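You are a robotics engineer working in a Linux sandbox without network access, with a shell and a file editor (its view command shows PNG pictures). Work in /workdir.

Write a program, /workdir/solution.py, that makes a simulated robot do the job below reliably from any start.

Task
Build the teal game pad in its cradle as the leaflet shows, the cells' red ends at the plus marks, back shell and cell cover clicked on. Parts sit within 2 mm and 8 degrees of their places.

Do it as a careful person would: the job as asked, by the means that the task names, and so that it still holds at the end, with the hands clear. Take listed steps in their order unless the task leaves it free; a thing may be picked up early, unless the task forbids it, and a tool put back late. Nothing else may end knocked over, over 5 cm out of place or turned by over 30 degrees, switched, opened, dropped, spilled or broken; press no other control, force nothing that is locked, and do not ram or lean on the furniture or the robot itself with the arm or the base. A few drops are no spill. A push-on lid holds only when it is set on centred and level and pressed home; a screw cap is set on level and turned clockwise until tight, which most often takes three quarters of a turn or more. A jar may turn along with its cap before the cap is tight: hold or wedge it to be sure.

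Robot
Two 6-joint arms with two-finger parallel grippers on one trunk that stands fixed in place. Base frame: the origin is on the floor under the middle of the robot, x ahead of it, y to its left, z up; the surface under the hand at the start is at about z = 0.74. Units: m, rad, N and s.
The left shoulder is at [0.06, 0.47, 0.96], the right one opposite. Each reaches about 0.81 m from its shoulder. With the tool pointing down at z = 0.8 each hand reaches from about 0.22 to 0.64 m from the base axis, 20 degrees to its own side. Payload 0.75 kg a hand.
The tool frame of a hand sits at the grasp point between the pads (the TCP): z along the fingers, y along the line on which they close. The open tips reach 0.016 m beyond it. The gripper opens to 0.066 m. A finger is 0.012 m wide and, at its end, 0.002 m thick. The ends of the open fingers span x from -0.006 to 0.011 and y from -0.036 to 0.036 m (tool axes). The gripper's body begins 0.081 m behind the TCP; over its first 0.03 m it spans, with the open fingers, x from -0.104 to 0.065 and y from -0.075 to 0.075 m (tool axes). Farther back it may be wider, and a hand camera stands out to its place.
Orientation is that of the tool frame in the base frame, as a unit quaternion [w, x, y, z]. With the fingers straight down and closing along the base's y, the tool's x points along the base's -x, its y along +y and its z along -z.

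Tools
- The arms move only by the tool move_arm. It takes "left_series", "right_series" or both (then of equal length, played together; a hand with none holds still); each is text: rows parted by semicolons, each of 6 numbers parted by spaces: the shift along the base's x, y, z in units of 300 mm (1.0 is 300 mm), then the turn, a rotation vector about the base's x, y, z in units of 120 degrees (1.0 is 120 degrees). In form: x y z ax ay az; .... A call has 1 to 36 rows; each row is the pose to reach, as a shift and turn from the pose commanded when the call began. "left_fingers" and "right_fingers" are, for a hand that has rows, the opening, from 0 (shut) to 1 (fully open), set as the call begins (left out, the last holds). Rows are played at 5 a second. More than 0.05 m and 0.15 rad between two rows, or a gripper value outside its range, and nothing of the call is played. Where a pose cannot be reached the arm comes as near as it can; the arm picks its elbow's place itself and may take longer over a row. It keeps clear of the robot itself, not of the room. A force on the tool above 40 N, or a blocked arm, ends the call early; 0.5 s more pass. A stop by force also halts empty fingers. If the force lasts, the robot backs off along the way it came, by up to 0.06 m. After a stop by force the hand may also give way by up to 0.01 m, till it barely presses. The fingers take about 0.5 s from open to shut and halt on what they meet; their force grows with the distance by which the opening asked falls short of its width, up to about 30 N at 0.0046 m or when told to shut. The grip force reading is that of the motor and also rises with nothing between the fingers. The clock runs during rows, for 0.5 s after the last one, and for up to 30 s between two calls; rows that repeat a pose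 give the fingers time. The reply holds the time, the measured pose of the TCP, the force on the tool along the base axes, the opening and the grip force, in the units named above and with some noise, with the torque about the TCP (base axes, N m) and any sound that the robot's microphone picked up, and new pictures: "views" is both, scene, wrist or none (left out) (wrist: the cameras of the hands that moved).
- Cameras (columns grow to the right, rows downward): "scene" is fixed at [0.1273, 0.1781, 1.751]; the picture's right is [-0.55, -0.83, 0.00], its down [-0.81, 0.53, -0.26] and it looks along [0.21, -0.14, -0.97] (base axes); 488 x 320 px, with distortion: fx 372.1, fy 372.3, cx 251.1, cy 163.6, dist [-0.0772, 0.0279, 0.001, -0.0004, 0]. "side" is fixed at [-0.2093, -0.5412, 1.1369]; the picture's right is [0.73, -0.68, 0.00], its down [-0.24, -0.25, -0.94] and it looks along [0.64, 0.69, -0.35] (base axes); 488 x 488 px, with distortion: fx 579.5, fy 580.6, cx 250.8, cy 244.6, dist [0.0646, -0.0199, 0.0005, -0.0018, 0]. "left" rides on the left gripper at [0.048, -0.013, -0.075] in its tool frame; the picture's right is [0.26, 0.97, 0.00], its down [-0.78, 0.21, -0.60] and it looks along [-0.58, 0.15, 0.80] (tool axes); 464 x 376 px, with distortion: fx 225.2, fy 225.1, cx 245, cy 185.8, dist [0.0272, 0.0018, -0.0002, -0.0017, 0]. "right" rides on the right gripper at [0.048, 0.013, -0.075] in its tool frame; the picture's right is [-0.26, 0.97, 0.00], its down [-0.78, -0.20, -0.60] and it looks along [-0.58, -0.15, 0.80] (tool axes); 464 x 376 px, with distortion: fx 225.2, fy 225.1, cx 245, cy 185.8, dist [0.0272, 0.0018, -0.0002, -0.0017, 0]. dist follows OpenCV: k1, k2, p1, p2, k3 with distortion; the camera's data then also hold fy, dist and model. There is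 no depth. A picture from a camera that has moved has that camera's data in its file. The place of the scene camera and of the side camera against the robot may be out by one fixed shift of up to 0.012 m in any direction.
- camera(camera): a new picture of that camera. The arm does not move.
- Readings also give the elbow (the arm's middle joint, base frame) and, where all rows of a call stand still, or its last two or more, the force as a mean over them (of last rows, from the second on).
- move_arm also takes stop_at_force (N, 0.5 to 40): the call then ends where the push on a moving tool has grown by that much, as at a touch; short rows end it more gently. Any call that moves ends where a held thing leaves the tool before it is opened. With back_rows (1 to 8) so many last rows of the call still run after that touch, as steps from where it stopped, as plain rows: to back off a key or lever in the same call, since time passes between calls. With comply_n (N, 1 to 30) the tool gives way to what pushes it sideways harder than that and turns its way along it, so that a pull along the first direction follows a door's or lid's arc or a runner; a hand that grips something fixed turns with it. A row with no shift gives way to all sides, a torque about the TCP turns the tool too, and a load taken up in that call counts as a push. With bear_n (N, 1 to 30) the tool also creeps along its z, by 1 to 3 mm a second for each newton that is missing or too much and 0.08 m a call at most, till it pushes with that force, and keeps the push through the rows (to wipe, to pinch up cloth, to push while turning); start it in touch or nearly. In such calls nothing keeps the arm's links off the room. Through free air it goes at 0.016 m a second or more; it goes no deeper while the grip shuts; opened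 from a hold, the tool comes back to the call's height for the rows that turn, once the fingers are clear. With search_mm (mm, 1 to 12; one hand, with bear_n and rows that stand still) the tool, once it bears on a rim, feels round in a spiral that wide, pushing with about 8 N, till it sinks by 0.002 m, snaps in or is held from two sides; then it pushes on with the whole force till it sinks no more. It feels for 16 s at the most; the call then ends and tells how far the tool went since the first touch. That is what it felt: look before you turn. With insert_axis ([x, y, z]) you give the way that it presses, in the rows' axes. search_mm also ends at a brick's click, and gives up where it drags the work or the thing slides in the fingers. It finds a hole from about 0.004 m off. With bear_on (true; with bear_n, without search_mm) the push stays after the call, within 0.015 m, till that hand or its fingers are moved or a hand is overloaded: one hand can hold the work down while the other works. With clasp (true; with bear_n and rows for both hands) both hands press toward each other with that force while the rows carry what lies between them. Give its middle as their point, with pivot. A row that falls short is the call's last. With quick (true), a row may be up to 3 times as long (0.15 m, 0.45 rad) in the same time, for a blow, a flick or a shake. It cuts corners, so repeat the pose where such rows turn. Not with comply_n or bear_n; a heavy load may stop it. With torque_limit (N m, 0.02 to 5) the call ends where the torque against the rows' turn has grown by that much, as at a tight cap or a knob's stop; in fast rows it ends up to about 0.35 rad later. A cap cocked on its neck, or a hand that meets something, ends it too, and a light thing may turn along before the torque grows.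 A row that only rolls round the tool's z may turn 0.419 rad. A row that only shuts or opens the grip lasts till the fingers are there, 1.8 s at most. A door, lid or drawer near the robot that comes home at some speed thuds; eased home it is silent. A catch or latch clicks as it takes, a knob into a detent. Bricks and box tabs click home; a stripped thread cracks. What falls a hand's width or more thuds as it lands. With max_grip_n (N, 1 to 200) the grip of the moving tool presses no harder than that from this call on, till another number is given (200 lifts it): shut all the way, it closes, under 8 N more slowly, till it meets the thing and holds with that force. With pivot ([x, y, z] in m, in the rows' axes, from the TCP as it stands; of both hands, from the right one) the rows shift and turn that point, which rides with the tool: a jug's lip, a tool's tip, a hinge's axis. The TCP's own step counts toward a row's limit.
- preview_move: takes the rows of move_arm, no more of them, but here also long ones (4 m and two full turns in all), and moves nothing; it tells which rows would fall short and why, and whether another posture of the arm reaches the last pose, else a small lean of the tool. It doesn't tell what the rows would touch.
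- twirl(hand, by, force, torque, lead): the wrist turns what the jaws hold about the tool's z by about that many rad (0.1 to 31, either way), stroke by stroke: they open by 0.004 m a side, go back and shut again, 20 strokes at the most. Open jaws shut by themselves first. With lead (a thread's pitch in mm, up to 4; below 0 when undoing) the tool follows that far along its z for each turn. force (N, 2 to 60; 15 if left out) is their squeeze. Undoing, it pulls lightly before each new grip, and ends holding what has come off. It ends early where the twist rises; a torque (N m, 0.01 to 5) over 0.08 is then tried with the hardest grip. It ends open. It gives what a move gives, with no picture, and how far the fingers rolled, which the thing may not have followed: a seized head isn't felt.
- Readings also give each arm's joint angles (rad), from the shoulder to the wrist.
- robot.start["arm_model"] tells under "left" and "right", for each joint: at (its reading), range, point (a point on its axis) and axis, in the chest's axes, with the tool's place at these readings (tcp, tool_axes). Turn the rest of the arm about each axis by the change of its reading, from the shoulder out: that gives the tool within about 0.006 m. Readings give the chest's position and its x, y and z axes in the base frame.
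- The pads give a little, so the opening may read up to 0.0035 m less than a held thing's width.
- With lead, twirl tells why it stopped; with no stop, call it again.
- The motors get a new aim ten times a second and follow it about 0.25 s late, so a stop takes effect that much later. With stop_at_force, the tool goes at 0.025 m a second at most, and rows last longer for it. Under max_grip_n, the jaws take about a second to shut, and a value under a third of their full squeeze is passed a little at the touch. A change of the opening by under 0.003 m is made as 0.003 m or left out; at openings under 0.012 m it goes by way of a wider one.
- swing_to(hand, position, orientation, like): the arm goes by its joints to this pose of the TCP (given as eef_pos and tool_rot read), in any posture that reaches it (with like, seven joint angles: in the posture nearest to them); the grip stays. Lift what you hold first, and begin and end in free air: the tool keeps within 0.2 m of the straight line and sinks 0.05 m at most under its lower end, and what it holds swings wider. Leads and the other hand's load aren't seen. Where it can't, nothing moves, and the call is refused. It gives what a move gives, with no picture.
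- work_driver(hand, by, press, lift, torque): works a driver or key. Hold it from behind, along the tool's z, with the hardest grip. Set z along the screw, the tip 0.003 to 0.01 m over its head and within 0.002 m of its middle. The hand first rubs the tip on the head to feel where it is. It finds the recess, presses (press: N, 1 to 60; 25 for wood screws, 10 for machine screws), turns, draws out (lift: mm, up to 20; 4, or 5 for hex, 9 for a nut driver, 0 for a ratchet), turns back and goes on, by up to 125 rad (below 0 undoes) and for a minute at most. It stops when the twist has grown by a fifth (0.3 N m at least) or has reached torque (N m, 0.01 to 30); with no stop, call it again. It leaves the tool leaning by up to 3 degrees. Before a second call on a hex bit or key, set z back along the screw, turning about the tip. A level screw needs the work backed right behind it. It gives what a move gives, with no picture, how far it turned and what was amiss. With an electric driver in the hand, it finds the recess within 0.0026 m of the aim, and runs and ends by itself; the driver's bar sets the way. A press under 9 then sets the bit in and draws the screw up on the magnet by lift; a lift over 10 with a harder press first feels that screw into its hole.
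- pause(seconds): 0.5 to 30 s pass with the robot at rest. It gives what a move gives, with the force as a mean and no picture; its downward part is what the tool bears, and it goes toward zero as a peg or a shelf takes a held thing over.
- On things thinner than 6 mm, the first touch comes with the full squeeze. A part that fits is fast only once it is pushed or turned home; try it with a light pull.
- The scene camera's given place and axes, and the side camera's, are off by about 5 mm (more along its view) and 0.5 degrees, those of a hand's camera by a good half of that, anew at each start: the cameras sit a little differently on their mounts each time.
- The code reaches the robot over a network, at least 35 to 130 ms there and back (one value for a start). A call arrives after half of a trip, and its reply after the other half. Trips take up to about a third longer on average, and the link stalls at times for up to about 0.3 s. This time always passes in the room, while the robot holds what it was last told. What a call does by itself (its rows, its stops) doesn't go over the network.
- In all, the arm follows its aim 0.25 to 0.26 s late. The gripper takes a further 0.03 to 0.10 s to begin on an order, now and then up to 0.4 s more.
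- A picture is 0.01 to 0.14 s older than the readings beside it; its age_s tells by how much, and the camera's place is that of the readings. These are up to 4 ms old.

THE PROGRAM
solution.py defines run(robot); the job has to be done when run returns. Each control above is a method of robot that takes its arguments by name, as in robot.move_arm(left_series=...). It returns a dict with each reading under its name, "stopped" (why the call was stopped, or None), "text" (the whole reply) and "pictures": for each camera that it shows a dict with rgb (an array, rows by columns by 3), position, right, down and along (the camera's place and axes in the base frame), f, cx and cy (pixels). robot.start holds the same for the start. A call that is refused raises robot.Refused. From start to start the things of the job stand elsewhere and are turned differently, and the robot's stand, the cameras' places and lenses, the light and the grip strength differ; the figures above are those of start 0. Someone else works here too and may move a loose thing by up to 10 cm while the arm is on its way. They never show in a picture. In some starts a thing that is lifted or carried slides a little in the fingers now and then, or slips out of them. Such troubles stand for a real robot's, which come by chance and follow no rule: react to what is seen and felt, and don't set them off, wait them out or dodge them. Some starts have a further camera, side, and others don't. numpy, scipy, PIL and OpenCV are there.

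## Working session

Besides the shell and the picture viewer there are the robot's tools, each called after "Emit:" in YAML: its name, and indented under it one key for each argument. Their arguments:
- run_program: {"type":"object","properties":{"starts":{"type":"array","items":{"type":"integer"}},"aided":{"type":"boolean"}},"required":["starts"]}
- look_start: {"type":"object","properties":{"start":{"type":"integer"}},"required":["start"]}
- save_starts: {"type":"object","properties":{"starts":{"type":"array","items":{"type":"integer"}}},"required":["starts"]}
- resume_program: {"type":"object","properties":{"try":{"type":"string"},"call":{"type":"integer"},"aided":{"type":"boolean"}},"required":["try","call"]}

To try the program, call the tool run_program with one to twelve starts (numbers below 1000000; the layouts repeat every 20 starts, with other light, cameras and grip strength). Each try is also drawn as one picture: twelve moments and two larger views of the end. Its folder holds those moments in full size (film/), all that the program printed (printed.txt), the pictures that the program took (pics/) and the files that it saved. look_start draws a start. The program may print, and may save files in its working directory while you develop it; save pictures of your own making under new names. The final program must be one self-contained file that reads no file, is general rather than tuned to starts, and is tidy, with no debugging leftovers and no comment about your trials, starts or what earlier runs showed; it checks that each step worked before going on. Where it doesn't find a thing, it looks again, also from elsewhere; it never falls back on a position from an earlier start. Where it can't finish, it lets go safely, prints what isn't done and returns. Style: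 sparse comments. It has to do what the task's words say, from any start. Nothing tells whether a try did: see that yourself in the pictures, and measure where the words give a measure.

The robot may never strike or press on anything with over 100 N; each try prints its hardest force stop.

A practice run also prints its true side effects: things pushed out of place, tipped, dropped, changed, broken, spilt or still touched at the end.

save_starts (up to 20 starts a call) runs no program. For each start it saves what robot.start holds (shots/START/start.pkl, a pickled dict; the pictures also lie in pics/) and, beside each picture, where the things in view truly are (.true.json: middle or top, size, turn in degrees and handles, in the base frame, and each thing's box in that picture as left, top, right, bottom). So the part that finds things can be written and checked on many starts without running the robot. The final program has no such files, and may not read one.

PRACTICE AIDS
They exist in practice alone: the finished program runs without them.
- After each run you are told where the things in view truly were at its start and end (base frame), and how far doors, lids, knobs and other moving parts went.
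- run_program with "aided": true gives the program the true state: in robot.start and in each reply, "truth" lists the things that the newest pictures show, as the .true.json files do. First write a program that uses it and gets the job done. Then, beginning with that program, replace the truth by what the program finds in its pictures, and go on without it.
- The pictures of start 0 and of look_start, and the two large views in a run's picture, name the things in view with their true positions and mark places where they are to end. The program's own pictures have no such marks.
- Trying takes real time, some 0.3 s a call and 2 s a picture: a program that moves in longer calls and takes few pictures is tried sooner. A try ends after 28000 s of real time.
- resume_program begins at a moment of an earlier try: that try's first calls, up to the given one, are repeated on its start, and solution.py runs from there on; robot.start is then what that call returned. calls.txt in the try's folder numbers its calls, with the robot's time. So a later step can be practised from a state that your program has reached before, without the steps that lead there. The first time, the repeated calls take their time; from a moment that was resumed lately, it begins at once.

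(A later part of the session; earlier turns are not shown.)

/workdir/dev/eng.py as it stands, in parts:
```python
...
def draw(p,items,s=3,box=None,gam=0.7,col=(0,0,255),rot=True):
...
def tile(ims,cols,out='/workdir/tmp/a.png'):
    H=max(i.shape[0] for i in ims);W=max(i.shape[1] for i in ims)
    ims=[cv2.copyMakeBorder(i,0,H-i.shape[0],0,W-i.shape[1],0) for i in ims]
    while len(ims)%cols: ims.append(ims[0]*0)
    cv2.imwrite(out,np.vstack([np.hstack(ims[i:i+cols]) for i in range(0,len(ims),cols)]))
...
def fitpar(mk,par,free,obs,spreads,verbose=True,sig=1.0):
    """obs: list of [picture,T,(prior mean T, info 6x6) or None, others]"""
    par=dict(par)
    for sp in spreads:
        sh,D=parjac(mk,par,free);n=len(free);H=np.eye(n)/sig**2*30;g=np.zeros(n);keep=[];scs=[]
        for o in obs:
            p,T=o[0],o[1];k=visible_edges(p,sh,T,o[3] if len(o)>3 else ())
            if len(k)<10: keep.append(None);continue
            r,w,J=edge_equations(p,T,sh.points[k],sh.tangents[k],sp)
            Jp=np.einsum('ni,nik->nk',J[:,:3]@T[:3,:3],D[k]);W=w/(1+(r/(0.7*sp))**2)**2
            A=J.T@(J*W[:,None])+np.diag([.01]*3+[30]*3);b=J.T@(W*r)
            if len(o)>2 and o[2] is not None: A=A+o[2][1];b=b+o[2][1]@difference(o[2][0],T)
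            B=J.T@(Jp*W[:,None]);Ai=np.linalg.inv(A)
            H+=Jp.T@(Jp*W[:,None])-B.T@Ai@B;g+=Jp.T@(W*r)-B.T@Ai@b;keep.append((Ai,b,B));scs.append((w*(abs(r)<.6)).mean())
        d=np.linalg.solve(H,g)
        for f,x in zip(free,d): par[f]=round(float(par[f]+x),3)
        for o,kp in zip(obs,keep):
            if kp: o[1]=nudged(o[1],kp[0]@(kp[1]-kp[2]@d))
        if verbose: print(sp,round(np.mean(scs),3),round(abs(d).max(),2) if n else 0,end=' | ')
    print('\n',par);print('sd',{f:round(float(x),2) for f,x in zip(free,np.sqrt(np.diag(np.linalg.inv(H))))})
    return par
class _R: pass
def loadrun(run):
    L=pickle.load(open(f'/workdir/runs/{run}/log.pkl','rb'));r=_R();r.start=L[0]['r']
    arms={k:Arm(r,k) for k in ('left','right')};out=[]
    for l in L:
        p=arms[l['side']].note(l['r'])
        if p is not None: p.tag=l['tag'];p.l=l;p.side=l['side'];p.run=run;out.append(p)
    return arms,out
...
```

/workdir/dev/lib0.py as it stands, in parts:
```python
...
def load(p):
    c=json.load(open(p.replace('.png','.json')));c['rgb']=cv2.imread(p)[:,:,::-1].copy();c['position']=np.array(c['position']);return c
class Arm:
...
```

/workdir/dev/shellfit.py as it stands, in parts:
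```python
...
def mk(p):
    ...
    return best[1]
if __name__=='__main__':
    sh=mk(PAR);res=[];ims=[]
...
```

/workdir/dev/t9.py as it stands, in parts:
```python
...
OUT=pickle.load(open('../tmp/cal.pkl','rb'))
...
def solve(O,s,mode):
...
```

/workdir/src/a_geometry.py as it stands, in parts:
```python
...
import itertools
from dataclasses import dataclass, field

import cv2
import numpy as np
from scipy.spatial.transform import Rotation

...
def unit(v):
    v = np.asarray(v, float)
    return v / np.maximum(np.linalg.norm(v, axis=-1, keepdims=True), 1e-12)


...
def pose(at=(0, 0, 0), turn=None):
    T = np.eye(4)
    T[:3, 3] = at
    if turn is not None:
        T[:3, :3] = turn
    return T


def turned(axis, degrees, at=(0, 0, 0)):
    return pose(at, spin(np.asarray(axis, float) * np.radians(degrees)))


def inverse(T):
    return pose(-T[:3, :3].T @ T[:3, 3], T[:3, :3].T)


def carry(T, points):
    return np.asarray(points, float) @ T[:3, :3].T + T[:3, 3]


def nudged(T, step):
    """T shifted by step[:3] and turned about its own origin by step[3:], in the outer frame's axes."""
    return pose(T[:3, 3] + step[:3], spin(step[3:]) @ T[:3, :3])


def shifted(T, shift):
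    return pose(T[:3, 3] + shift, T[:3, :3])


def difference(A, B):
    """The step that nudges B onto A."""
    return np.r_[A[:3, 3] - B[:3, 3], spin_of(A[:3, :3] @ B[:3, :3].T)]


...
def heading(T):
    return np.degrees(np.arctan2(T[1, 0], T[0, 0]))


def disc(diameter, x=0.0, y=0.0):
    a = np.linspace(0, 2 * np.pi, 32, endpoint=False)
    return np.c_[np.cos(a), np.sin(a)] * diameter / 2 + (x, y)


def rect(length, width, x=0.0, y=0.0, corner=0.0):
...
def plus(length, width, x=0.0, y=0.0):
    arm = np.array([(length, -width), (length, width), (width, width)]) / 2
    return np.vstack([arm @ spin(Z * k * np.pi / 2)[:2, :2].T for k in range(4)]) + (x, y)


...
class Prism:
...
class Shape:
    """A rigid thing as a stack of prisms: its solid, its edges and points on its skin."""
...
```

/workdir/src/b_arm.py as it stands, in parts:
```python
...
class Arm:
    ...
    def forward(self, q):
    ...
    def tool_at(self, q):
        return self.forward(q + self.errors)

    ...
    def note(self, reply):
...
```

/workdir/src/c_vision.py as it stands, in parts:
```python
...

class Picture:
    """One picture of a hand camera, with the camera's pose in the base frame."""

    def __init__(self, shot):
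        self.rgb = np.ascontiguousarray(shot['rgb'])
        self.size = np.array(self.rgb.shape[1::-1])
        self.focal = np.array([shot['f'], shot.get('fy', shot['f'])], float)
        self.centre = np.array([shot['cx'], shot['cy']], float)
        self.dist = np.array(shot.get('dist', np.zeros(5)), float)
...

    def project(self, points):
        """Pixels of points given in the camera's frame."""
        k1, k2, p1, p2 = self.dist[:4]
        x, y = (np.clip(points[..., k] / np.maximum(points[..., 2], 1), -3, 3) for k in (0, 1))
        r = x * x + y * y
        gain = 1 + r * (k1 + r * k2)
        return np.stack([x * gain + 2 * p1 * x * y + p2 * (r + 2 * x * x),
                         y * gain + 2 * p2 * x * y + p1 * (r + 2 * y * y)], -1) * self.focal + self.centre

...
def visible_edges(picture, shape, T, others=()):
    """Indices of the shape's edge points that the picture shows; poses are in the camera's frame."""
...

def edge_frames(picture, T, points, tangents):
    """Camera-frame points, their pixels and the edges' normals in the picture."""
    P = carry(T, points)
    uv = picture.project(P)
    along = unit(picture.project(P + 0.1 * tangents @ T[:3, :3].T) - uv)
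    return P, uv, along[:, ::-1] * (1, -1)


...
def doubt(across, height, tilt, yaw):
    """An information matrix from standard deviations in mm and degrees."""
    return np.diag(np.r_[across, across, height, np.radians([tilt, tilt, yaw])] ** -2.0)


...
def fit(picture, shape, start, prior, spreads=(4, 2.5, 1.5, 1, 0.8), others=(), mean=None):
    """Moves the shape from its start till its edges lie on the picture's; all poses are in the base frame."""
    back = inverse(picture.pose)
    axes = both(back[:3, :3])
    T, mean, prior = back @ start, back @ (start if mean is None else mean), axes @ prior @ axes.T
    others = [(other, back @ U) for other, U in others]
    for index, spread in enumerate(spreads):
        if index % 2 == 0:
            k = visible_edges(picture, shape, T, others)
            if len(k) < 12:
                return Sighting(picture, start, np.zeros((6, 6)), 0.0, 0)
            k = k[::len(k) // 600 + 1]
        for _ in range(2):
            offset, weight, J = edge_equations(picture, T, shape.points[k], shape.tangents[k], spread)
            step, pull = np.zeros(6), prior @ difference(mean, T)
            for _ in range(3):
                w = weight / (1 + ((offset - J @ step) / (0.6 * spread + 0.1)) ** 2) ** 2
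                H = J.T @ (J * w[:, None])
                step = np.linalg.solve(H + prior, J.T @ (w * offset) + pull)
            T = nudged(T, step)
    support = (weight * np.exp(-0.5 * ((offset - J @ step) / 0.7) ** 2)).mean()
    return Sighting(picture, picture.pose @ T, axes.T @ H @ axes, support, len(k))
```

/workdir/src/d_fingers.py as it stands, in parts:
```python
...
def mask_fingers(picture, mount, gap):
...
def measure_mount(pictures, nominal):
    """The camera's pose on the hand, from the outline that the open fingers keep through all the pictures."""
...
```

```bash
cd /workdir/dev; cat > t10.py <<'EOF'
exec(open('t9.py').read().split("for mode in")[0])
np.set_printoptions(precision=1)
for s in (26,22,31):
    O=OUT[s];x,R,c=solve(O,s,[]);print(s,c,x[:6],x[6:12],x[21:27])
    for o,r in zip(O,R): print(o['side'][0],o['tag'],round(o['sc'],2),o['n'],int(o['T'][2,3]),r,o['q'])
EOF
python t10.py | head -45
```

```text
26 11.320344469649418 [377.5  -2.5 754.9   0.5   0.    0. ] [-16.7  -6.2   0.6  27.5  17.4  31.2] [-28.   -3.3   1.   84.6 -18.2 -14.8]
l survey 0.69 365 271 [ 5.2 -2.7  3.5 16.2 26.8  1.1] [1.  0.4 1.5 0.2 1.4 0.9]
l survey 0.72 528 215 [  1.2   3.2  -3.  -13.8   3.7   0.2] [0.8 0.8 0.9 0.1 1.6 0.8]
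l shell 0.74 509 144 [-0.6  0.1 -0.4 -3.5  1.9 -1.4] [ 1.   0.6  1.5  0.   0.7 -2.8]
l shell 0.7 524 167 [ 1.7 -0.5  1.  -2.2 27.2  1.3] [ 1.2  0.9  0.9 -0.3  1.4 -1.3]
l shell 0.74 563 147 [ 0.3 -0.  -0.5 -3.6  6.5 -1.4] [ 0.9  1.   0.7  0.3  1.5 -0.5]
l shell 0.7 551 214 [ 2.8  0.5  1.2 -5.  21.2 -2. ] [ 1.1  0.6  1.3 -0.   1.   0.9]
l shell 0.75 554 155 [ -0.9   0.3  -0.6   1.6 -14.7  -1.7] [0.9 1.  0.8 0.3 1.4 1.5]
l shell 0.73 541 176 [ 1.7 -0.3  0.7 -0.4 20.1  1.7] [ 1.1  0.7  1.3 -0.4  0.9 -3. ]
l back 0.68 501 187 [-1.6 -0.5 -0.3 -0.5 -2.4 -4.8] [0.8 0.8 1.3 0.2 0.5 3. ]
l back 0.65 459 195 [-0.7 -0.2  0.2  4.  -0.4 -0.7] [ 0.8  1.   0.7  0.1  1.1 -2.1]
l back 0.69 541 139 [-0.3 -0.6 -1.3  8.3  9.6  0.3] [ 0.8  1.   0.7  0.   1.2 -1.1]
l back 0.69 414 91 [ 0.1 -0.3  0.9 10.5  1.2  0.4] [ 0.9  1.   0.7  0.   1.2 -0.2]
l back 0.59 416 198 [  0.2   1.9   4.6 -16.9 -19.   10.7] [0.9 1.  0.8 0.1 1.  2.7]
r survey 0.66 572 273 [  4.    2.6   2.1 -15.6  15.4  -1.3] [1.  0.4 1.5 0.2 1.4 0.9]
r survey 0.71 572 220 [ 0.4 -1.  -1.6 10.7 -0.5 -1.2] [0.8 0.7 0.9 0.1 1.6 0.8]
r shell 0.78 491 141 [-0.2 -0.4  0.   0.4  0.5 -0.1] [1.  0.6 1.6 0.  0.6 2.8]
r shell 0.78 557 170 [-0.5 -0.1  0.1 -1.  -6.8 -0.3] [0.8 0.9 0.9 0.3 1.4 1.3]
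r shell 0.71 559 145 [-0.3 -0.3  0.2 -1.5  2.8 -2.5] [ 1.1  1.   0.7 -0.2  1.5  0.5]
r shell 0.63 581 201 [ 2.3  0.8  1.5 -3.2 20.3  0.9] [ 1.   0.5  1.5  0.   1.  -0.9]
r shell 0.76 441 133 [-0.3 -0.2  0.3  2.6  8.9 -0.2] [ 1.1  0.9  1.  -0.4  1.3 -1.5]
r shell 0.68 567 174 [-0.9 -0.1  0.5 -1.3 -4.9 -0. ] [0.8 0.7 1.3 0.4 1.  3. ]
22 10.517408557745204 [473.3  47.  751.3   0.1   0.    0. ] [  7.8   9.   -2.1 -31.2  15.5  30.5] [  3.8   9.  -11.5   3.3   2.7 -14.8]
l survey 0.66 518 307 [ 0.7 -0.9  0.8  0.7  2.3  4.9] [1.  0.4 1.5 0.2 1.4 0.9]
l survey 0.76 442 250 [ 1.5  0.8  0.7 -0.3  7.9 -1. ] [0.8 0.8 0.9 0.1 1.6 0.8]
l shell 0.76 555 147 [-0.5 -0.2 -0.1  2.7 -2.9  0.7] [ 0.8  0.7  1.3  0.   0.7 -2.8]
l shell 0.8 457 171 [ 0.6 -0.7  0.3 -4.  11.5 -0.1] [ 0.9  1.   0.7 -0.4  1.4 -1.3]
l shell 0.76 507 144 [ 0.2 -0.4  0.3 -0.6 -0.4 -2.1] [ 0.6  1.   0.7  0.3  1.4 -0.5]
l shell 0.78 479 185 [ 0.7  0.6  0.3 -3.4  2.3 -1.8] [ 0.8  0.7  1.2 -0.   1.1  0.9]
l shell 0.75 418 132 [-0.4  0.3 -0.4  2.9 -8.4 -3.5] [0.6 1.  0.8 0.4 1.3 1.5]
l shell 0.81 598 166 [-0.3  0.3 -0.3 -1.1  3.9  4.5] [ 0.9  0.7  1.2 -0.4  0.9 -3. ]
r survey 0.61 393 301 [  2.    4.4   6.8 -23.7  20.7  -6.5] [1.  0.4 1.5 0.2 1.4 0.9]
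r shell 0.78 458 148 [-0.2  0.  -0.2 -3.2  1.2  1.2] [ 0.9  1.   0.9 -0.   0.8  2.8]
r shell 0.73 545 156 [-0.   0.3 -0.8 -0.1 -1.4  3.1] [0.7 1.  0.7 0.5 1.1 1.1]
r shell 0.66 546 188 [ 2.1  0.3  0.4 -3.4 23.7  0.9] [ 0.9  0.9  0.8  0.   1.2 -0.9]
r shell 0.73 513 137 [ 0.7  1.3  1.1 -2.3 14.1 -1.5] [ 1.   1.   0.8 -0.5  0.9 -1.3]
r shell 0.51 593 180 [ -2.5  -3.2   1.1  27.7 -26.2 -11.7] [0.7 1.  0.9 0.4 0.9 3. ]
31 7.39373142741276 [429.5  38.5 752.4  -1.1   0.   -0. ] [ 24.   12.4  -9.4 -15.9 -51.3  49.9] [-31.4   0.5   2.7  39.6  21.5 -20.6]
l survey 0.59 483 300 [ 4.  -4.8  3.7 20.8 22.9 11.2] [1.  0.4 1.5 0.2 1.4 0.9]
l survey 0.68 452 239 [ 1.2 -1.1  0.8  4.9  4.8  0.4] [0.8 0.7 0.9 0.1 1.6 0.8]
l survey 0.71 209 191 [ 0.4 -0.9  0.4  2.3 -2.1 -0.3] [0.3 0.3 1.7 0.1 1.4 0.3]
l shell 0.75 512 149 [ -1.2   0.2  -0.6  -0.4 -10.5  -0.3] [ 0.8  0.6  1.6  0.   0.6 -2.8]
l shell 0.68 558 165 [ 0.9 -0.4 -0.3 -2.8 13.2 -0.3] [ 1.   0.8  1.  -0.4  1.3 -1.2]
l shell 0.69 592 144 [ 1.3 -0.1  0.2 -1.  12.3  0.7] [ 0.7  1.   0.8  0.2  1.5 -0.5]
l shell 0.66 587 213 [ 1.6  0.9  0.5 -5.4 12.1 -2.5] [ 0.9  0.5  1.4 -0.   1.   0.9]
```

```bash
cd /workdir/dev; cat > t11.py <<'EOF'
exec(open('shellfit.py').read().split("if __name__")[0])
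par=pickle.load(open('../tmp/shellpar.pkl','rb'));par.update(W=60,fl=2.5,cr=16.5,wall=2.6,H=10.5,kx=43,ks=14.5,cx=43,mx=12,my=-10,rx=74.5,px=16,py=19.5,nx=46,ky=0,ry=0);sh=mk(par)
OUT=pickle.load(open('../tmp/cal.pkl','rb'));ims=[]
for s,i in ((24,4),(24,5)):
    arms,V=loadrun(f'009_start{s}');o=OUT[s][i];p=V[o['j']]
    uv=p.project(carry(o['T'],sh.points));lo=np.maximum(uv.min(0)-30,0);hi=np.minimum(uv.max(0)+30,p.size);c=(lo+hi)/2
    box=(c[0]-150,c[1]-75,c[0]+150,c[1]+75)
    ims+=[draw(p,[],3,box),draw(p,[(sh,o['T'])],3,box)]
tile(ims,2)
EOF
python t11.py
```

```text
(no output)
```

View /workdir/tmp/a.png

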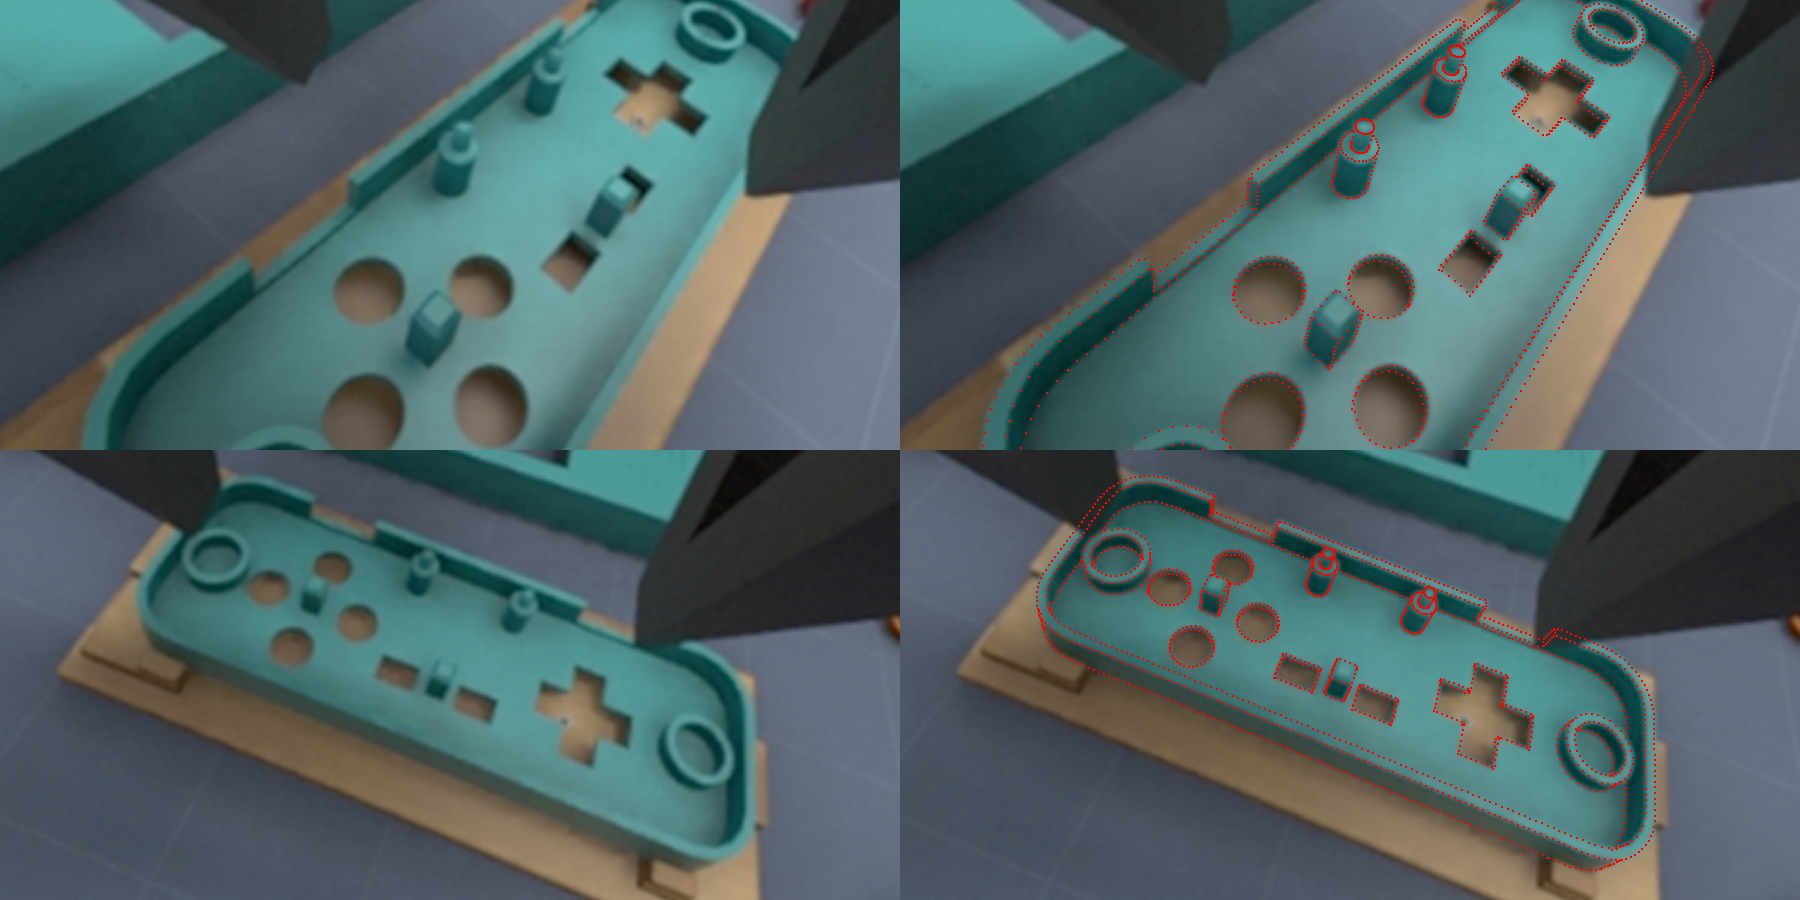

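```bash
cd /workdir; python - <<'EOF'
s=open('/workdir/src/c_vision.py').read()
s=s.replace('''def edge_frames(picture''','''def distinct_edges(picture, shape, T, k):
    """Drops the creases that run so close to another edge that the picture cannot part them."""
    _, uv, normals = edge_frames(picture, T, shape.points[k], shape.tangents[k])
    way = inverse(T)[:3, 3] - shape.points[k]
    crease = ((way * shape.first[k]).sum(1) > 0) == ((way * shape.second[k]).sum(1) > 0)
    a, b = cKDTree(uv).query_pairs(CLOSE+1, output_type='ndarray').T
    a, b = np.r_[a, b], np.r_[b, a]
    apart = abs(((uv[a] - uv[b]) * normals[a]).sum(1))
    crowded = (apart > 0.5) & (apart < CLOSE) & (abs((normals[a] * normals[b]).sum(1)) > 0.9) & crease[a]
    crowded &= abs(((shape.points[k[a]] - shape.points[k[b]]) * unit(shape.first + shape.second)[k[a]]).sum(1)) > 0.4
    return np.delete(k, a[crowded])


def edge_frames(picture''',1)
s=s.replace('''            k = visible_edges(picture, shape, T, others)
            if len(k) < 12:''','''            k = distinct_edges(picture, shape, T, visible_edges(picture, shape, T, others))
            if len(k) < 12:''')
s=s.replace("class Picture:","CLOSE = 3.5\n\n\nclass Picture:")
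open('/workdir/src/c_vision.py','w').write(s)
s=open('/workdir/src/a_geometry.py').read()
s=s.replace("from scipy.spatial.transform","from scipy.spatial import cKDTree\nfrom scipy.spatial.transform")
open('/workdir/src/a_geometry.py','w').write(s)
EOF
cd dev; sed -i 's/k=visible_edges(p,sh,T,o\[3\] if len(o)>3 else ())/k=visible_edges(p,sh,T,o[3] if len(o)>3 else ());k=distinct_edges(p,sh,T,k) if len(k) else k/' eng.py
cat > t12.py <<'EOF'
exec(open('t9.py').read().split("for mode in")[0])
exec(open('shellfit.py').read().split("if __name__")[0].split("\n",1)[1])
par=pickle.load(open('../tmp/shellpar.pkl','rb'));par.update(W=60,fl=2.5,cr=16.5,wall=2.6,H=10.5,kx=43,ks=14.5,cx=43,mx=12,my=-10,rx=74.5,px=16,py=19.5,nx=46,ky=0,ry=0);sh=mk(par)
def whiten(o):
    G=np.eye(6);G[:3,3:]=np.cross(np.eye(3),o['T'][:3,3]-np.array([0,0,60])).T
    C=np.linalg.inv(o['H']*1+1e-6*np.eye(6))+G@np.diag([.5]*3+[.003]*3)**2@G.T;o['L']=np.linalg.cholesky(np.linalg.inv(C)).T
use=(22,24,26,29,31)
for s in use:
    _,V=loadrun(f'009_start{s}')
    for o in OUT[s]: o['p']=V[o['j']];mask_fingers(o['p'],o['mount'],66);o['p'].pose=np.eye(4);o['T0']=o['T']
def report(tag):
    RES=[solve(OUT[s],s,[]) for s in use];R=np.vstack([r[1][[o['tag']!='survey' for o in OUT[s]]] for r,s in zip(RES,use)])
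    print(tag,'chi',np.mean([r[2] for r in RES]).round(2),'rms',R.std(0),'mad',np.median(abs(R),0)*1.48,[r[0][2].round(1) for r in RES],np.mean([o['sc'] for s in use for o in OUT[s]]).round(3));return RES
def refit():
    for s in use:
        for o in OUT[s]:
            g=fit(o['p'],sh,o['T0'],doubt(30,30,10,10),(1.5,1.2,1,.8,.8,.8));o['T']=g.pose;o['H']=g.information;o['sc']=g.support;whiten(o)
if __name__=='__main__':
  for CLOSE in (0,2.5,3.5,5):
    refit();RES=report(CLOSE)
  CLOSE=3.5
  for it in range(2):
    obs=[]
    for s,r in zip(use,RES):
        x=r[0];S=turned(Z,-90+x[3],x[:3])
        for o in OUT[s]:
            if o['tag']=='survey': continue
            a=x[6:12] if o['side']=='left' else x[21:27];T=inverse(arms[o['side']].forward(o['q']+a/1000)@o['mount'])@S
            obs.append([o['p'],nudged(T,np.r_[o['T'][:3,3]-T[:3,3],0,0,0]),(T,doubt(2,2,.1,.1))])
    par=fitpar(mk,par,[k for k in par if k not in('L','ky','ry')],obs,(1.5,1,1,.8,.8),verbose=False);sh=mk(par)
    refit();RES=report('refit')
  pickle.dump(par,open('../tmp/shellpar2.pkl','wb'))
EOF
time python t12.py
```

```text
0 chi 7.07 rms [ 0.98  0.49  0.85  4.32 10.77  2.34] mad [ 0.86  0.52  0.52  3.56 11.22  2.04] [np.float64(751.9), np.float64(750.7), np.float64(754.8), np.float64(753.0), np.float64(752.9)] 0.707
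2.5 chi 6.53 rms [ 1.02  0.6   0.83  4.73 10.52  2.3 ] mad [ 0.8   0.66  0.44  3.11 10.79  1.8 ] [np.float64(752.7), np.float64(752.7), np.float64(755.3), np.float64(752.8), np.float64(754.0)] 0.705
3.5 chi 8.29 rms [0.89 0.62 0.78 4.7  9.89 2.26] mad [0.82 0.74 0.45 3.75 9.02 1.93] [np.float64(753.0), np.float64(753.0), np.float64(755.4), np.float64(753.1), np.float64(752.1)] 0.7
5 chi 7.99 rms [0.8  0.6  0.81 4.49 8.87 2.28] mad [0.61 0.7  0.45 3.44 7.27 1.73] [np.float64(753.1), np.float64(753.3), np.float64(755.3), np.float64(753.0), np.float64(751.8)] 0.698

 {'L': 176, 'W': 60.15, 'cr': 16.551, 'wall': 2.696, 'H': 10.578, 'fl': 0.804, 'kx': 42.995, 'ks': 14.489, 'kd': 12.504, 'cx': 42.948, 'cl': 28.58, 'cw': 10.287, 'mx': 11.979, 'my': -9.996, 'ml': 11.791, 'mw': 7.805, 'rx': 74.479, 'ro': 18.942, 'ri': 14.417, 'rh': 6.854, 'px': 16.007, 'py': 19.487, 'pd': 7.538, 'ph': 13.154, 'qd': 3.745, 'qh': 19.122, 'sq': 5.949, 'sh': 11.369, 'sh2': 11.187, 'nx': 45.991, 'nl': 22.281, 'nh': 1.569, 'ky': 0, 'ry': 0}
sd {'W': 0.02, 'cr': 0.04, 'wall': 0.01, 'H': 0.03, 'fl': 0.03, 'kx': 0.02, 'ks': 0.01, 'kd': 0.02, 'cx': 0.02, 'cl': 0.03, 'cw': 0.02, 'mx': 0.02, 'my': 0.01, 'ml': 0.04, 'mw': 0.03, 'rx': 0.02, 'ro': 0.03, 'ri': 0.03, 'rh': 0.05, 'px': 0.01, 'py': 0.01, 'pd': 0.03, 'ph': 0.06, 'qd': 0.03, 'qh': 0.08, 'sq': 0.03, 'sh': 0.09, 'sh2': 0.09, 'nx': 0.03, 'nl': 0.05, 'nh': 0.07}
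refit chi 10.71 rms [0.68 0.57 0.9  3.67 7.4  2.42] mad [0.68 0.57 0.44 2.36 6.22 2.15] [np.float64(749.5), np.float64(753.1), np.float64(755.2), np.float64(752.0), np.float64(751.3)] 0.729

 {'L': 176, 'W': 60.145, 'cr': 16.529, 'wall': 2.67, 'H': 10.688, 'fl': 0.382, 'kx': 42.964, 'ks': 14.479, 'kd': 12.375, 'cx': 42.911, 'cl': 28.498, 'cw': 10.198, 'mx': 11.972, 'my': -9.998, 'ml': 11.71, 'mw': 7.724, 'rx': 74.498, 'ro': 18.889, 'ri': 14.478, 'rh': 7.02, 'px': 16.004, 'py': 19.49, 'pd': 7.478, 'ph': 13.31, 'qd': 3.73, 'qh': 19.529, 'sq': 5.905, 'sh': 11.561, 'sh2': 11.309, 'nx': 45.989, 'nl': 22.271, 'nh': 1.699, 'ky': 0, 'ry': 0}
sd {'W': 0.02, 'cr': 0.04, 'wall': 0.01, 'H': 0.02, 'fl': 0.03, 'kx': 0.02, 'ks': 0.01, 'kd': 0.01, 'cx': 0.02, 'cl': 0.03, 'cw': 0.02, 'mx': 0.02, 'my': 0.01, 'ml': 0.04, 'mw': 0.03, 'rx': 0.02, 'ro': 0.03, 'ri': 0.03, 'rh': 0.05, 'px': 0.01, 'py': 0.02, 'pd': 0.03, 'ph': 0.06, 'qd': 0.03, 'qh': 0.08, 'sq': 0.03, 'sh': 0.09, 'sh2': 0.09, 'nx': 0.03, 'nl': 0.05, 'nh': 0.07}
refit chi 21.87 rms [ 3.16  0.84  1.65  8.64 27.7   5.2 ] mad [0.86 0.75 0.56 5.06 9.91 2.49] [np.float64(749.2), np.float64(748.2), np.float64(751.0), np.float64(749.0), np.float64(750.2)] 0.656
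real	1m19.855s
user	1m29.770s
sys	0m0.384s
```

```bash
cd /workdir; python - <<'EOF'
s=open('/workdir/src/c_vision.py').read()
s=s.replace('''    def project(self, points):''','''    @cached_property
    def edge_maps(self):
        """For eight directions, how clear an edge across that direction lies near each pixel."""
        gx, gy = (cv2.Sobel(self.tones, cv2.CV_32F, *order) / 8 for order in ((1, 0), (0, 1)))
        slopes = [np.linalg.norm(gx * np.cos(a) + gy * np.sin(a), axis=2) for a in np.arange(8) * np.pi / 8]
        pure = [np.maximum(slopes[k] - slopes[k - 4], 0).astype(np.float32) for k in range(8)]
        return np.array([cv2.dilate(255 * m / (m + 4), np.ones((3, 3))) for m in pure], np.uint8)

    def project(self, points):''',1)
s+='''

def sweep(picture, shape, T, radius, others=()):
    """The level shift of T within the radius at which its edges best meet the picture's: (merit, pose)."""
    back = inverse(picture.pose)
    k = visible_edges(picture, shape, back @ T, [(other, back @ U) for other, U in others])
    if len(k) < 12:
        return 0.0, T
    k = k[::len(k) // 120 + 1]
    P, uv, normals = edge_frames(picture, back @ T, shape.points[k], shape.tangents[k])
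    motion = np.stack([picture.project(P + back[:3, axis]) - uv for axis in (0, 1)])
    pitch = 1.5 / np.linalg.norm(motion, axis=2).mean()
    line = np.arange(-(radius // pitch), radius // pitch + 1) * pitch
    shifts = np.stack(np.meshgrid(line, line), -1).reshape(-1, 2)
    shifts = shifts[np.linalg.norm(shifts, axis=1) <= radius]
    at = np.clip(uv + 0.5 + np.tensordot(shifts, motion, 1), 0, picture.size - 1).astype(int)
    direction = np.round(np.arctan2(normals[:, 1], normals[:, 0]) * 8 / np.pi).astype(int) % 8
    column, row = at[..., 0], at[..., 1]
    merit = np.where(picture.masked[row, column], 50, picture.edge_maps[direction, row, column]).mean(1) / 255
    merit *= 1 - 0.08 * (shifts ** 2).sum(1) / max(radius, 1) ** 2
    best = merit.argmax()
    return merit[best], shifted(T, np.r_[shifts[best], 0])
'''
open('/workdir/src/c_vision.py','w').write(s)
s=open('/workdir/src/a_geometry.py').read()
s=s.replace("from dataclasses import dataclass, field\n","from dataclasses import dataclass, field\nfrom functools import cached_property\n")
open('/workdir/src/a_geometry.py','w').write(s)
EOF
cat > src/f_calibration.py <<'EOF'


# ---------------------------------------------------------------- calibration

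def trust(sighting):
    """The sighting's information, less what the play of the arm and the bias of edges take away."""
    lever = np.eye(6)
    lever[:3, 3:] = np.cross(np.eye(3), sighting.pose[:3, 3] - sighting.camera[:3, 3]).T
    play = lever @ np.diag([0.5] * 3 + [0.0025] * 3) ** 2 @ lever.T + np.diag([0, 0, 0, 0.012, 0.012, 0.003]) ** 2
    return np.linalg.solve(np.eye(6) + sighting.information @ play, sighting.information)


def seen_pose(sighting):
    """Where the sighting puts the thing under the present calibration."""
    picture = sighting.picture
    return picture.arm.tool_at(picture.q) @ picture.arm.mount @ inverse(sighting.camera) @ sighting.pose


def calibrate(arms, landmarks):
    """Finds the joints' zero errors from landmarks, each (expected pose, its information, sightings)."""
    poses = [expected for expected, _, _ in landmarks]
    size = 6 * (len(arms) + len(landmarks))
    stiffness = np.array([25, 12, 12, 45, 45, 45.0]) ** -2 * 1e6
    for turn in range(6):
        H, g = np.zeros((size, size)), np.zeros(size)
        for index, arm in enumerate(arms):
            own = np.arange(6) + 6 * index
            H[own, own], g[own] = stiffness, -stiffness * arm.errors
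        for index, (expected, prior, sightings) in enumerate(landmarks):
            own = np.arange(6) + 6 * (len(arms) + index)
            H[np.ix_(own, own)] += prior
            g[own] += prior @ difference(expected, poses[index])
            for sighting in sightings:
                arm, q, seen = sighting.picture.arm, sighting.picture.q, seen_pose(sighting)
                riding = inverse(arm.tool_at(q)) @ seen
                by_joint = np.array([difference(T @ riding, seen) for T in arm.tool_at(q + 1e-5 * np.eye(6))]).T * 1e5
                J, miss, W = np.c_[-by_joint, np.eye(6)], difference(seen, poses[index]), trust(sighting)
                W = W / (1 + (turn > 1) * (miss @ W @ miss) / 20)
                used = np.r_[np.arange(6) + 6 * arms.index(arm), own]
                H[np.ix_(used, used)] += J.T @ W @ J
                g[used] += J.T @ W @ miss
        step = np.linalg.solve(H, g).reshape(-1, 6)
        for arm, change in zip(arms, step):
            arm.errors = arm.errors + change
        poses = [nudged(T, change) for T, change in zip(poses, step[len(arms):])]
    return poses
EOF
cat > dev/models.py <<'EOF'
def G_(p): return type('P',(),p)
def m_round(p):
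    g=G_(p);return Shape(Prism(disc(g.cd),0,g.z1,'key'),Prism(disc(g.fd),g.z1,g.z2,'key'),Prism(disc(g.sd),g.z2,g.h,'key'))
def m_menu(p):
    g=G_(p);return Shape(Prism(rect(g.cl,g.cw),0,g.z1,'grey'),Prism(rect(g.fl,g.fw),g.z1,g.z2,'grey'),Prism(rect(g.sl,g.sw),g.z2,g.h,'grey'))
def m_cross(p):
    g=G_(p);return Shape(Prism(plus(g.cl,g.cw),0,g.z1,'black'),Prism(disc(g.fd),g.z1,g.z2,'black'),Prism(disc(g.sd),g.z2,g.z3,'black'),Prism(rect(g.pw,g.pw),g.z3,g.h,'black'))
def m_motor(p):
    g=G_(p);return Shape(Prism(disc(g.bd),0,g.z1,'steel'),Prism(disc(3),g.z1,g.z2,'steel',drawn=False),Prism(disc(g.wd),g.z2,g.h,'brass'))
def m_shoulder(p):
    g=G_(p);return Shape(Prism(rect(g.ol,g.y3-g.y2,0,(g.y3+g.y2)/2),0,g.h,'black'),Prism(rect(g.nl,g.y2-g.y1,0,(g.y2+g.y1)/2),g.n0,g.nh,'black'),Prism(rect(g.il,g.y1-g.y0,0,(g.y1+g.y0)/2),g.i0,g.ih,'black'))
def m_square(p):
    g=G_(p);return Shape(Prism(rect(g.L,g.L,corner=g.cr),0,g.h,'white',[rect(g.hole,g.hole)]),*[Prism(disc(g.dd,a*g.s,b*g.s),g.h-1,g.h,'black') for a,b in((1,0),(0,1),(-1,0),(0,-1))])
def m_narrow(p):
    g=G_(p);return Shape(Prism(rect(g.L,g.W,corner=g.cr),0,g.h,'white',[rect(g.hole,g.hole)]),*[Prism(disc(g.dd,a*g.s,0),g.h-1,g.h,'black') for a in(1,-1)])
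def m_cell(p):
    g=G_(p);return Shape(Prism(disc(g.d),-g.L/2,g.r,'yellow'),Prism(disc(g.d),g.r,g.L/2,'red'),Prism(disc(g.nd),g.L/2,g.L/2+g.nh,'steel',drawn=False))
def m_cover(p):
    g=G_(p);return Shape(Prism(rect(g.L,g.W,corner=g.cr),g.z0,g.h,'black'),spacing=1.5)
def m_back(p):
    g=G_(p);o=rect(g.L,g.W,corner=g.cr);return Shape(Prism(o,g.h-g.t,g.h,'teal',[rect(g.ol,g.ow,g.ox,g.oy)]),Prism(o,g.z0,g.h-g.t,'teal',[rect(g.L-5,g.W-5,corner=g.cr-2.5)]),spacing=1.5)
def m_board(p):
    g=G_(p);t=g.t
    P=[Prism(rect(g.L,g.W,corner=g.cr),0,t,'green',[disc(g.hd,s*g.hx,g.hy) for s in(1,-1)]),Prism(rect(2*g.wx+g.wt,g.fw,0,g.wy),t,g.fz,'white')]
    P+=[Prism(rect(g.wt,g.ww,s*g.wx,g.wy),t,g.h,'white') for s in(1,-1)]
    P+=[Prism(rect(g.dl,g.dw,s*g.dx,g.wy+k*g.dy),g.fz,g.dh,'white') for s in(1,-1) for k in(-1,0,1)]
    P+=[Prism(rect(g.cl,g.cw,g.cx,g.cy),t,g.ch,'black'),Prism(rect(g.sl,g.sw,g.sx,g.sy),t,g.sh,'steel')]
    P+=[Prism(plus(g.pl,g.pw,g.px,g.wy+s*g.py),t-1,t,'white') for s in(1,-1)]
    return Shape(*P,spacing=1.5)
MODELS=dict(round=(m_round,dict(cd=11.2,z1=5.8,fd=15,z2=7.4,sd=10,h=15)),menu=(m_menu,dict(cl=10.6,cw=6.6,z1=5,fl=14,fw=10,z2=6.6,sl=11,sw=7,h=14)),
 cross=(m_cross,dict(cl=27,cw=9,z1=6,fd=34,z2=7.6,sd=26,z3=15,pw=6,h=19)),motor=(m_motor,dict(bd=13.4,z1=17,z2=19,wd=12.6,h=24)),
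 shoulder=(m_shoulder,dict(ol=32,y3=6.5,y2=.5,y1=-4.5,y0=-6.5,h=15,nl=21,n0=2,nh=9,il=27,i0=0,ih=9.5)),
 square=(m_square,dict(L=42,cr=12,h=4,hole=7,dd=5.4,s=14.5)),narrow=(m_narrow,dict(L=38,W=15,cr=5,h=4,hole=7,dd=5.4,s=12)),
 cell=(m_cell,dict(d=14,L=49,r=15,nd=5,nh=1)),cover=(m_cover,dict(L=62,W=50,cr=5,z0=2,h=9)),back=(m_back,dict(L=176,W=60,cr=16.5,h=24,t=2.4,z0=2.5,ol=56,ow=42,ox=0,oy=-3)),
 board=(m_board,dict(L=126,W=48,cr=4,t=1.6,hd=4.6,hx=16,hy=19.5,wx=27,wt=2.4,ww=37,fw=35,wy=-4.5,fz=2.8,h=13,dl=5,dw=2,dx=19,dy=16.5,dh=10,cl=13,cw=13,cx=-46,cy=0,ch=3.5,sl=16,sw=18,sx=51,sy=0,sh=4,pl=9,pw=2.4,px=35,py=8.3)))
import os
if os.path.exists('/workdir/tmp/models.pkl'):
    for k,v in pickle.load(open('/workdir/tmp/models.pkl','rb')).items(): MODELS[k][1].update(v)
def savepar(k,par):
    d=pickle.load(open('/workdir/tmp/models.pkl','rb')) if os.path.exists('/workdir/tmp/models.pkl') else {}
    d[k]=par;pickle.dump(d,open('/workdir/tmp/models.pkl','wb'))
KIND={'round key':'round','menu':'menu','cross':'cross','motor':'motor','shoulder':'shoulder','square':'square','narrow':'narrow','cell':'cell','cover':'cover','back':'back','board':'board'}
def kind(n): return next(v for k,v in KIND.items() if k in n)
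EOF
cat > dev/t13.py <<'EOF'
exec(open('eng.py').read());exec(open('models.py').read())
import lib0
def load8(s):
    L=pickle.load(open(f'/workdir/runs/008_start{s}/log.pkl','rb'));r=_R();r.start=pickle.load(open(f'/workdir/shots/{s}/start.pkl','rb'))
    arms={k:Arm(r,k) for k in ('left','right')};V=[]
    for l in L:
        p=arms[l['side']].note(l['r'])
        if p is not None: p.name=l['name'];p.P=l['P']*1000;p.side=l['side'];V.append(p)
    for k,a in arms.items():
        a.mount=measure_mount([p for p in V if p.side==k][::2],a.nominal_mount)
    for p in V: p.pose=p.arm.tool_at(p.q)@p.arm.mount;mask_fingers(p,p.arm.mount,66)
    return arms,V,r.start['truth'] if 'truth' in r.start else json.load(open(f'/workdir/shots/{s}/pics/000_scene.true.json'))['things']
def truthpose(t):
    k=kind(t['name']);c=np.array(t['centre'])*1000
    if k=='cell': return turned(Z,t['yaw'],c)@turned(Y,90)
    return turned(Z,t['yaw'],c-Z*t['size'][2]*500)
if __name__=='__main__':
    SH={k:m(p) for k,(m,p) in MODELS.items()};ALL=[]
    for s in (0,6,11):
        arms,V,truth=load8(s);G={}
        for p in V: G.setdefault(p.name,[]).append(p)
        exp={}
        for n,ps in G.items():
            t=[t for t in truth if t['name']==n]
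            exp[n]=[truthpose(t[0])] if t else [turned(Z,a,ps[0].P*(1,1,0)+Z*740) for a in (range(0,180,8) if n=='cover' else range(-110,-69,5))]
        for rad in (14,4,2):
            LM=[]
            for n,ps in G.items():
                k=kind(n);ss=[]
                for p in ps:
                    p.pose=p.arm.tool_at(p.q)@p.arm.mount
                    m,T=max((sweep(p,SH[k],T,rad+(6 if k in('back','cover') else 0)) for T in exp[n]),key=lambda a:a[0])
                    g=fit(p,SH[k],T,doubt(5,3,8 if k=='board' else 2,3),(3,2,1.5,1,.8,.8))
                    if g.support>.35 and g.count>30: ss.append(g)
                if len(ss)>2:
                    E=exp[n][0] if len(exp[n])==1 else max(ss,key=lambda g:g.support).pose;free=k in('cover','back')
                    if free: E=turned(Z,heading(E),E[:3,3]*(1,1,0)+Z*740)
                    LM.append((E,doubt(20 if free else 1.5,3 if free or k=='board' else .6,10 if k=='board' else .3,5),ss,n))
            P=calibrate(list(arms.values()),[l[:3] for l in LM])
            for l,T in zip(LM,P): exp[l[3]]=[T]
        print(s,[a.errors*1000 for a in arms.values()])
        for l,T in zip(LM,P):
            print('  ',l[3],len(l[2]),np.mean([g.support for g in l[2]]).round(2),difference(T,l[0])[:3],np.std([difference(seen_pose(g),T)[:3] for g in l[2]],0))
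            for g in l[2]:
                p=g.picture;C=p.arm.tool_at(p.q)@p.arm.mount;p.__dict__.pop('edge_maps',None);ALL.append((kind(l[3]),s,dict(rgb=p.rgb,f=p.focal[0],fy=p.focal[1],cx=p.centre[0],cy=p.centre[1],dist=p.dist,right=X,down=Y,along=Z,position=[0,0,0]),p.masked,inverse(g.camera)@g.pose,inverse(C)@T))
    pickle.dump(ALL,open('../tmp/close.pkl','wb'))
EOF
cd dev; time python t13.py
```

```text
0 [array([  5.68,  -5.06,   7.99, -12.41, -29.67, -50.02]), array([ -5.21, -16.31,  10.85,   8.7 ,  -5.58,  37.04])]
   cover 7 0.71 [ 0.78 -0.11 -0.6 ] [0.73 0.44 0.88]
   shoulder key 8 0.57 [ 0.1   0.19 -0.09] [1.44 2.73 2.07]
   square contact pad 8 0.77 [ 0.36 -0.09 -0.07] [2.32 0.84 0.52]
   narrow contact pad 8 0.84 [ 0.34 -0.15 -0.07] [0.34 0.37 0.5 ]
   circuit board 7 0.61 [ 0.35 -0.07 -0.03] [0.38 0.45 0.3 ]
   pad cell 8 0.84 [ 0.34 -0.24 -0.06] [0.19 0.53 0.54]
   menu key 8 0.73 [ 0.25 -0.28 -0.05] [0.67 0.55 0.41]
6 [array([-11.97,  -9.02,  -3.69,  18.23,  19.59,  30.87]), array([-32.11, -10.74,   6.24,  88.32, -22.03,  -6.26])]
   white round key 8 0.65 [0.39 0.47 0.43] [1.28 1.61 0.49]
   cross key 8 0.6 [0.6  0.41 0.15] [0.47 0.69 1.38]
   menu key 8 0.78 [0.4  0.49 0.1 ] [0.41 0.39 0.75]
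   shoulder key 6 0.61 [ 0.45  1.44 -0.66] [0.9  0.78 0.68]
   rumble motor 4 0.72 [ 0.5   0.58 -0.12] [0.29 0.4  0.44]
   back 5 0.77 [ 0.19  0.91 -2.65] [0.64 1.81 0.31]
   cover 8 0.77 [-0.4   0.31  1.32] [1.33 0.84 1.43]
   pad cell 8 0.84 [-0.14  0.17  0.08] [0.27 0.44 0.54]
   circuit board 8 0.62 [-0.25  0.15  0.12] [0.44 0.29 0.86]
11 [array([ 17.88,   1.56,   0.44, -16.58, -56.49,  50.71]), array([-21.  , -14.37,   9.8 ,  36.13,  13.81, -25.78])]
   orange round key 8 0.67 [ 0.75 -1.15  0.16] [0.75 0.69 1.06]
   cross key 8 0.48 [-0.05  0.03 -0.07] [0.43 0.79 1.9 ]
   menu key 7 0.67 [-0.03  0.06  0.12] [0.44 0.71 1.01]
   shoulder key 8 0.5 [-0.11  0.   -0.24] [1.11 1.7  1.45]
   rumble motor 8 0.62 [ 0.8  -0.41 -0.19] [0.54 0.93 0.97]
   square contact pad 8 0.73 [ 1.34 -0.51 -0.07] [0.46 0.47 0.74]
   narrow contact pad 8 0.65 [ 1.11 -0.75 -0.11] [1.99 0.7  1.42]
   circuit board 7 0.57 [ 1.36 -1.15  0.11] [0.64 0.52 0.61]
real	0m21.009s
user	0m20.559s
sys	0m0.702s
```

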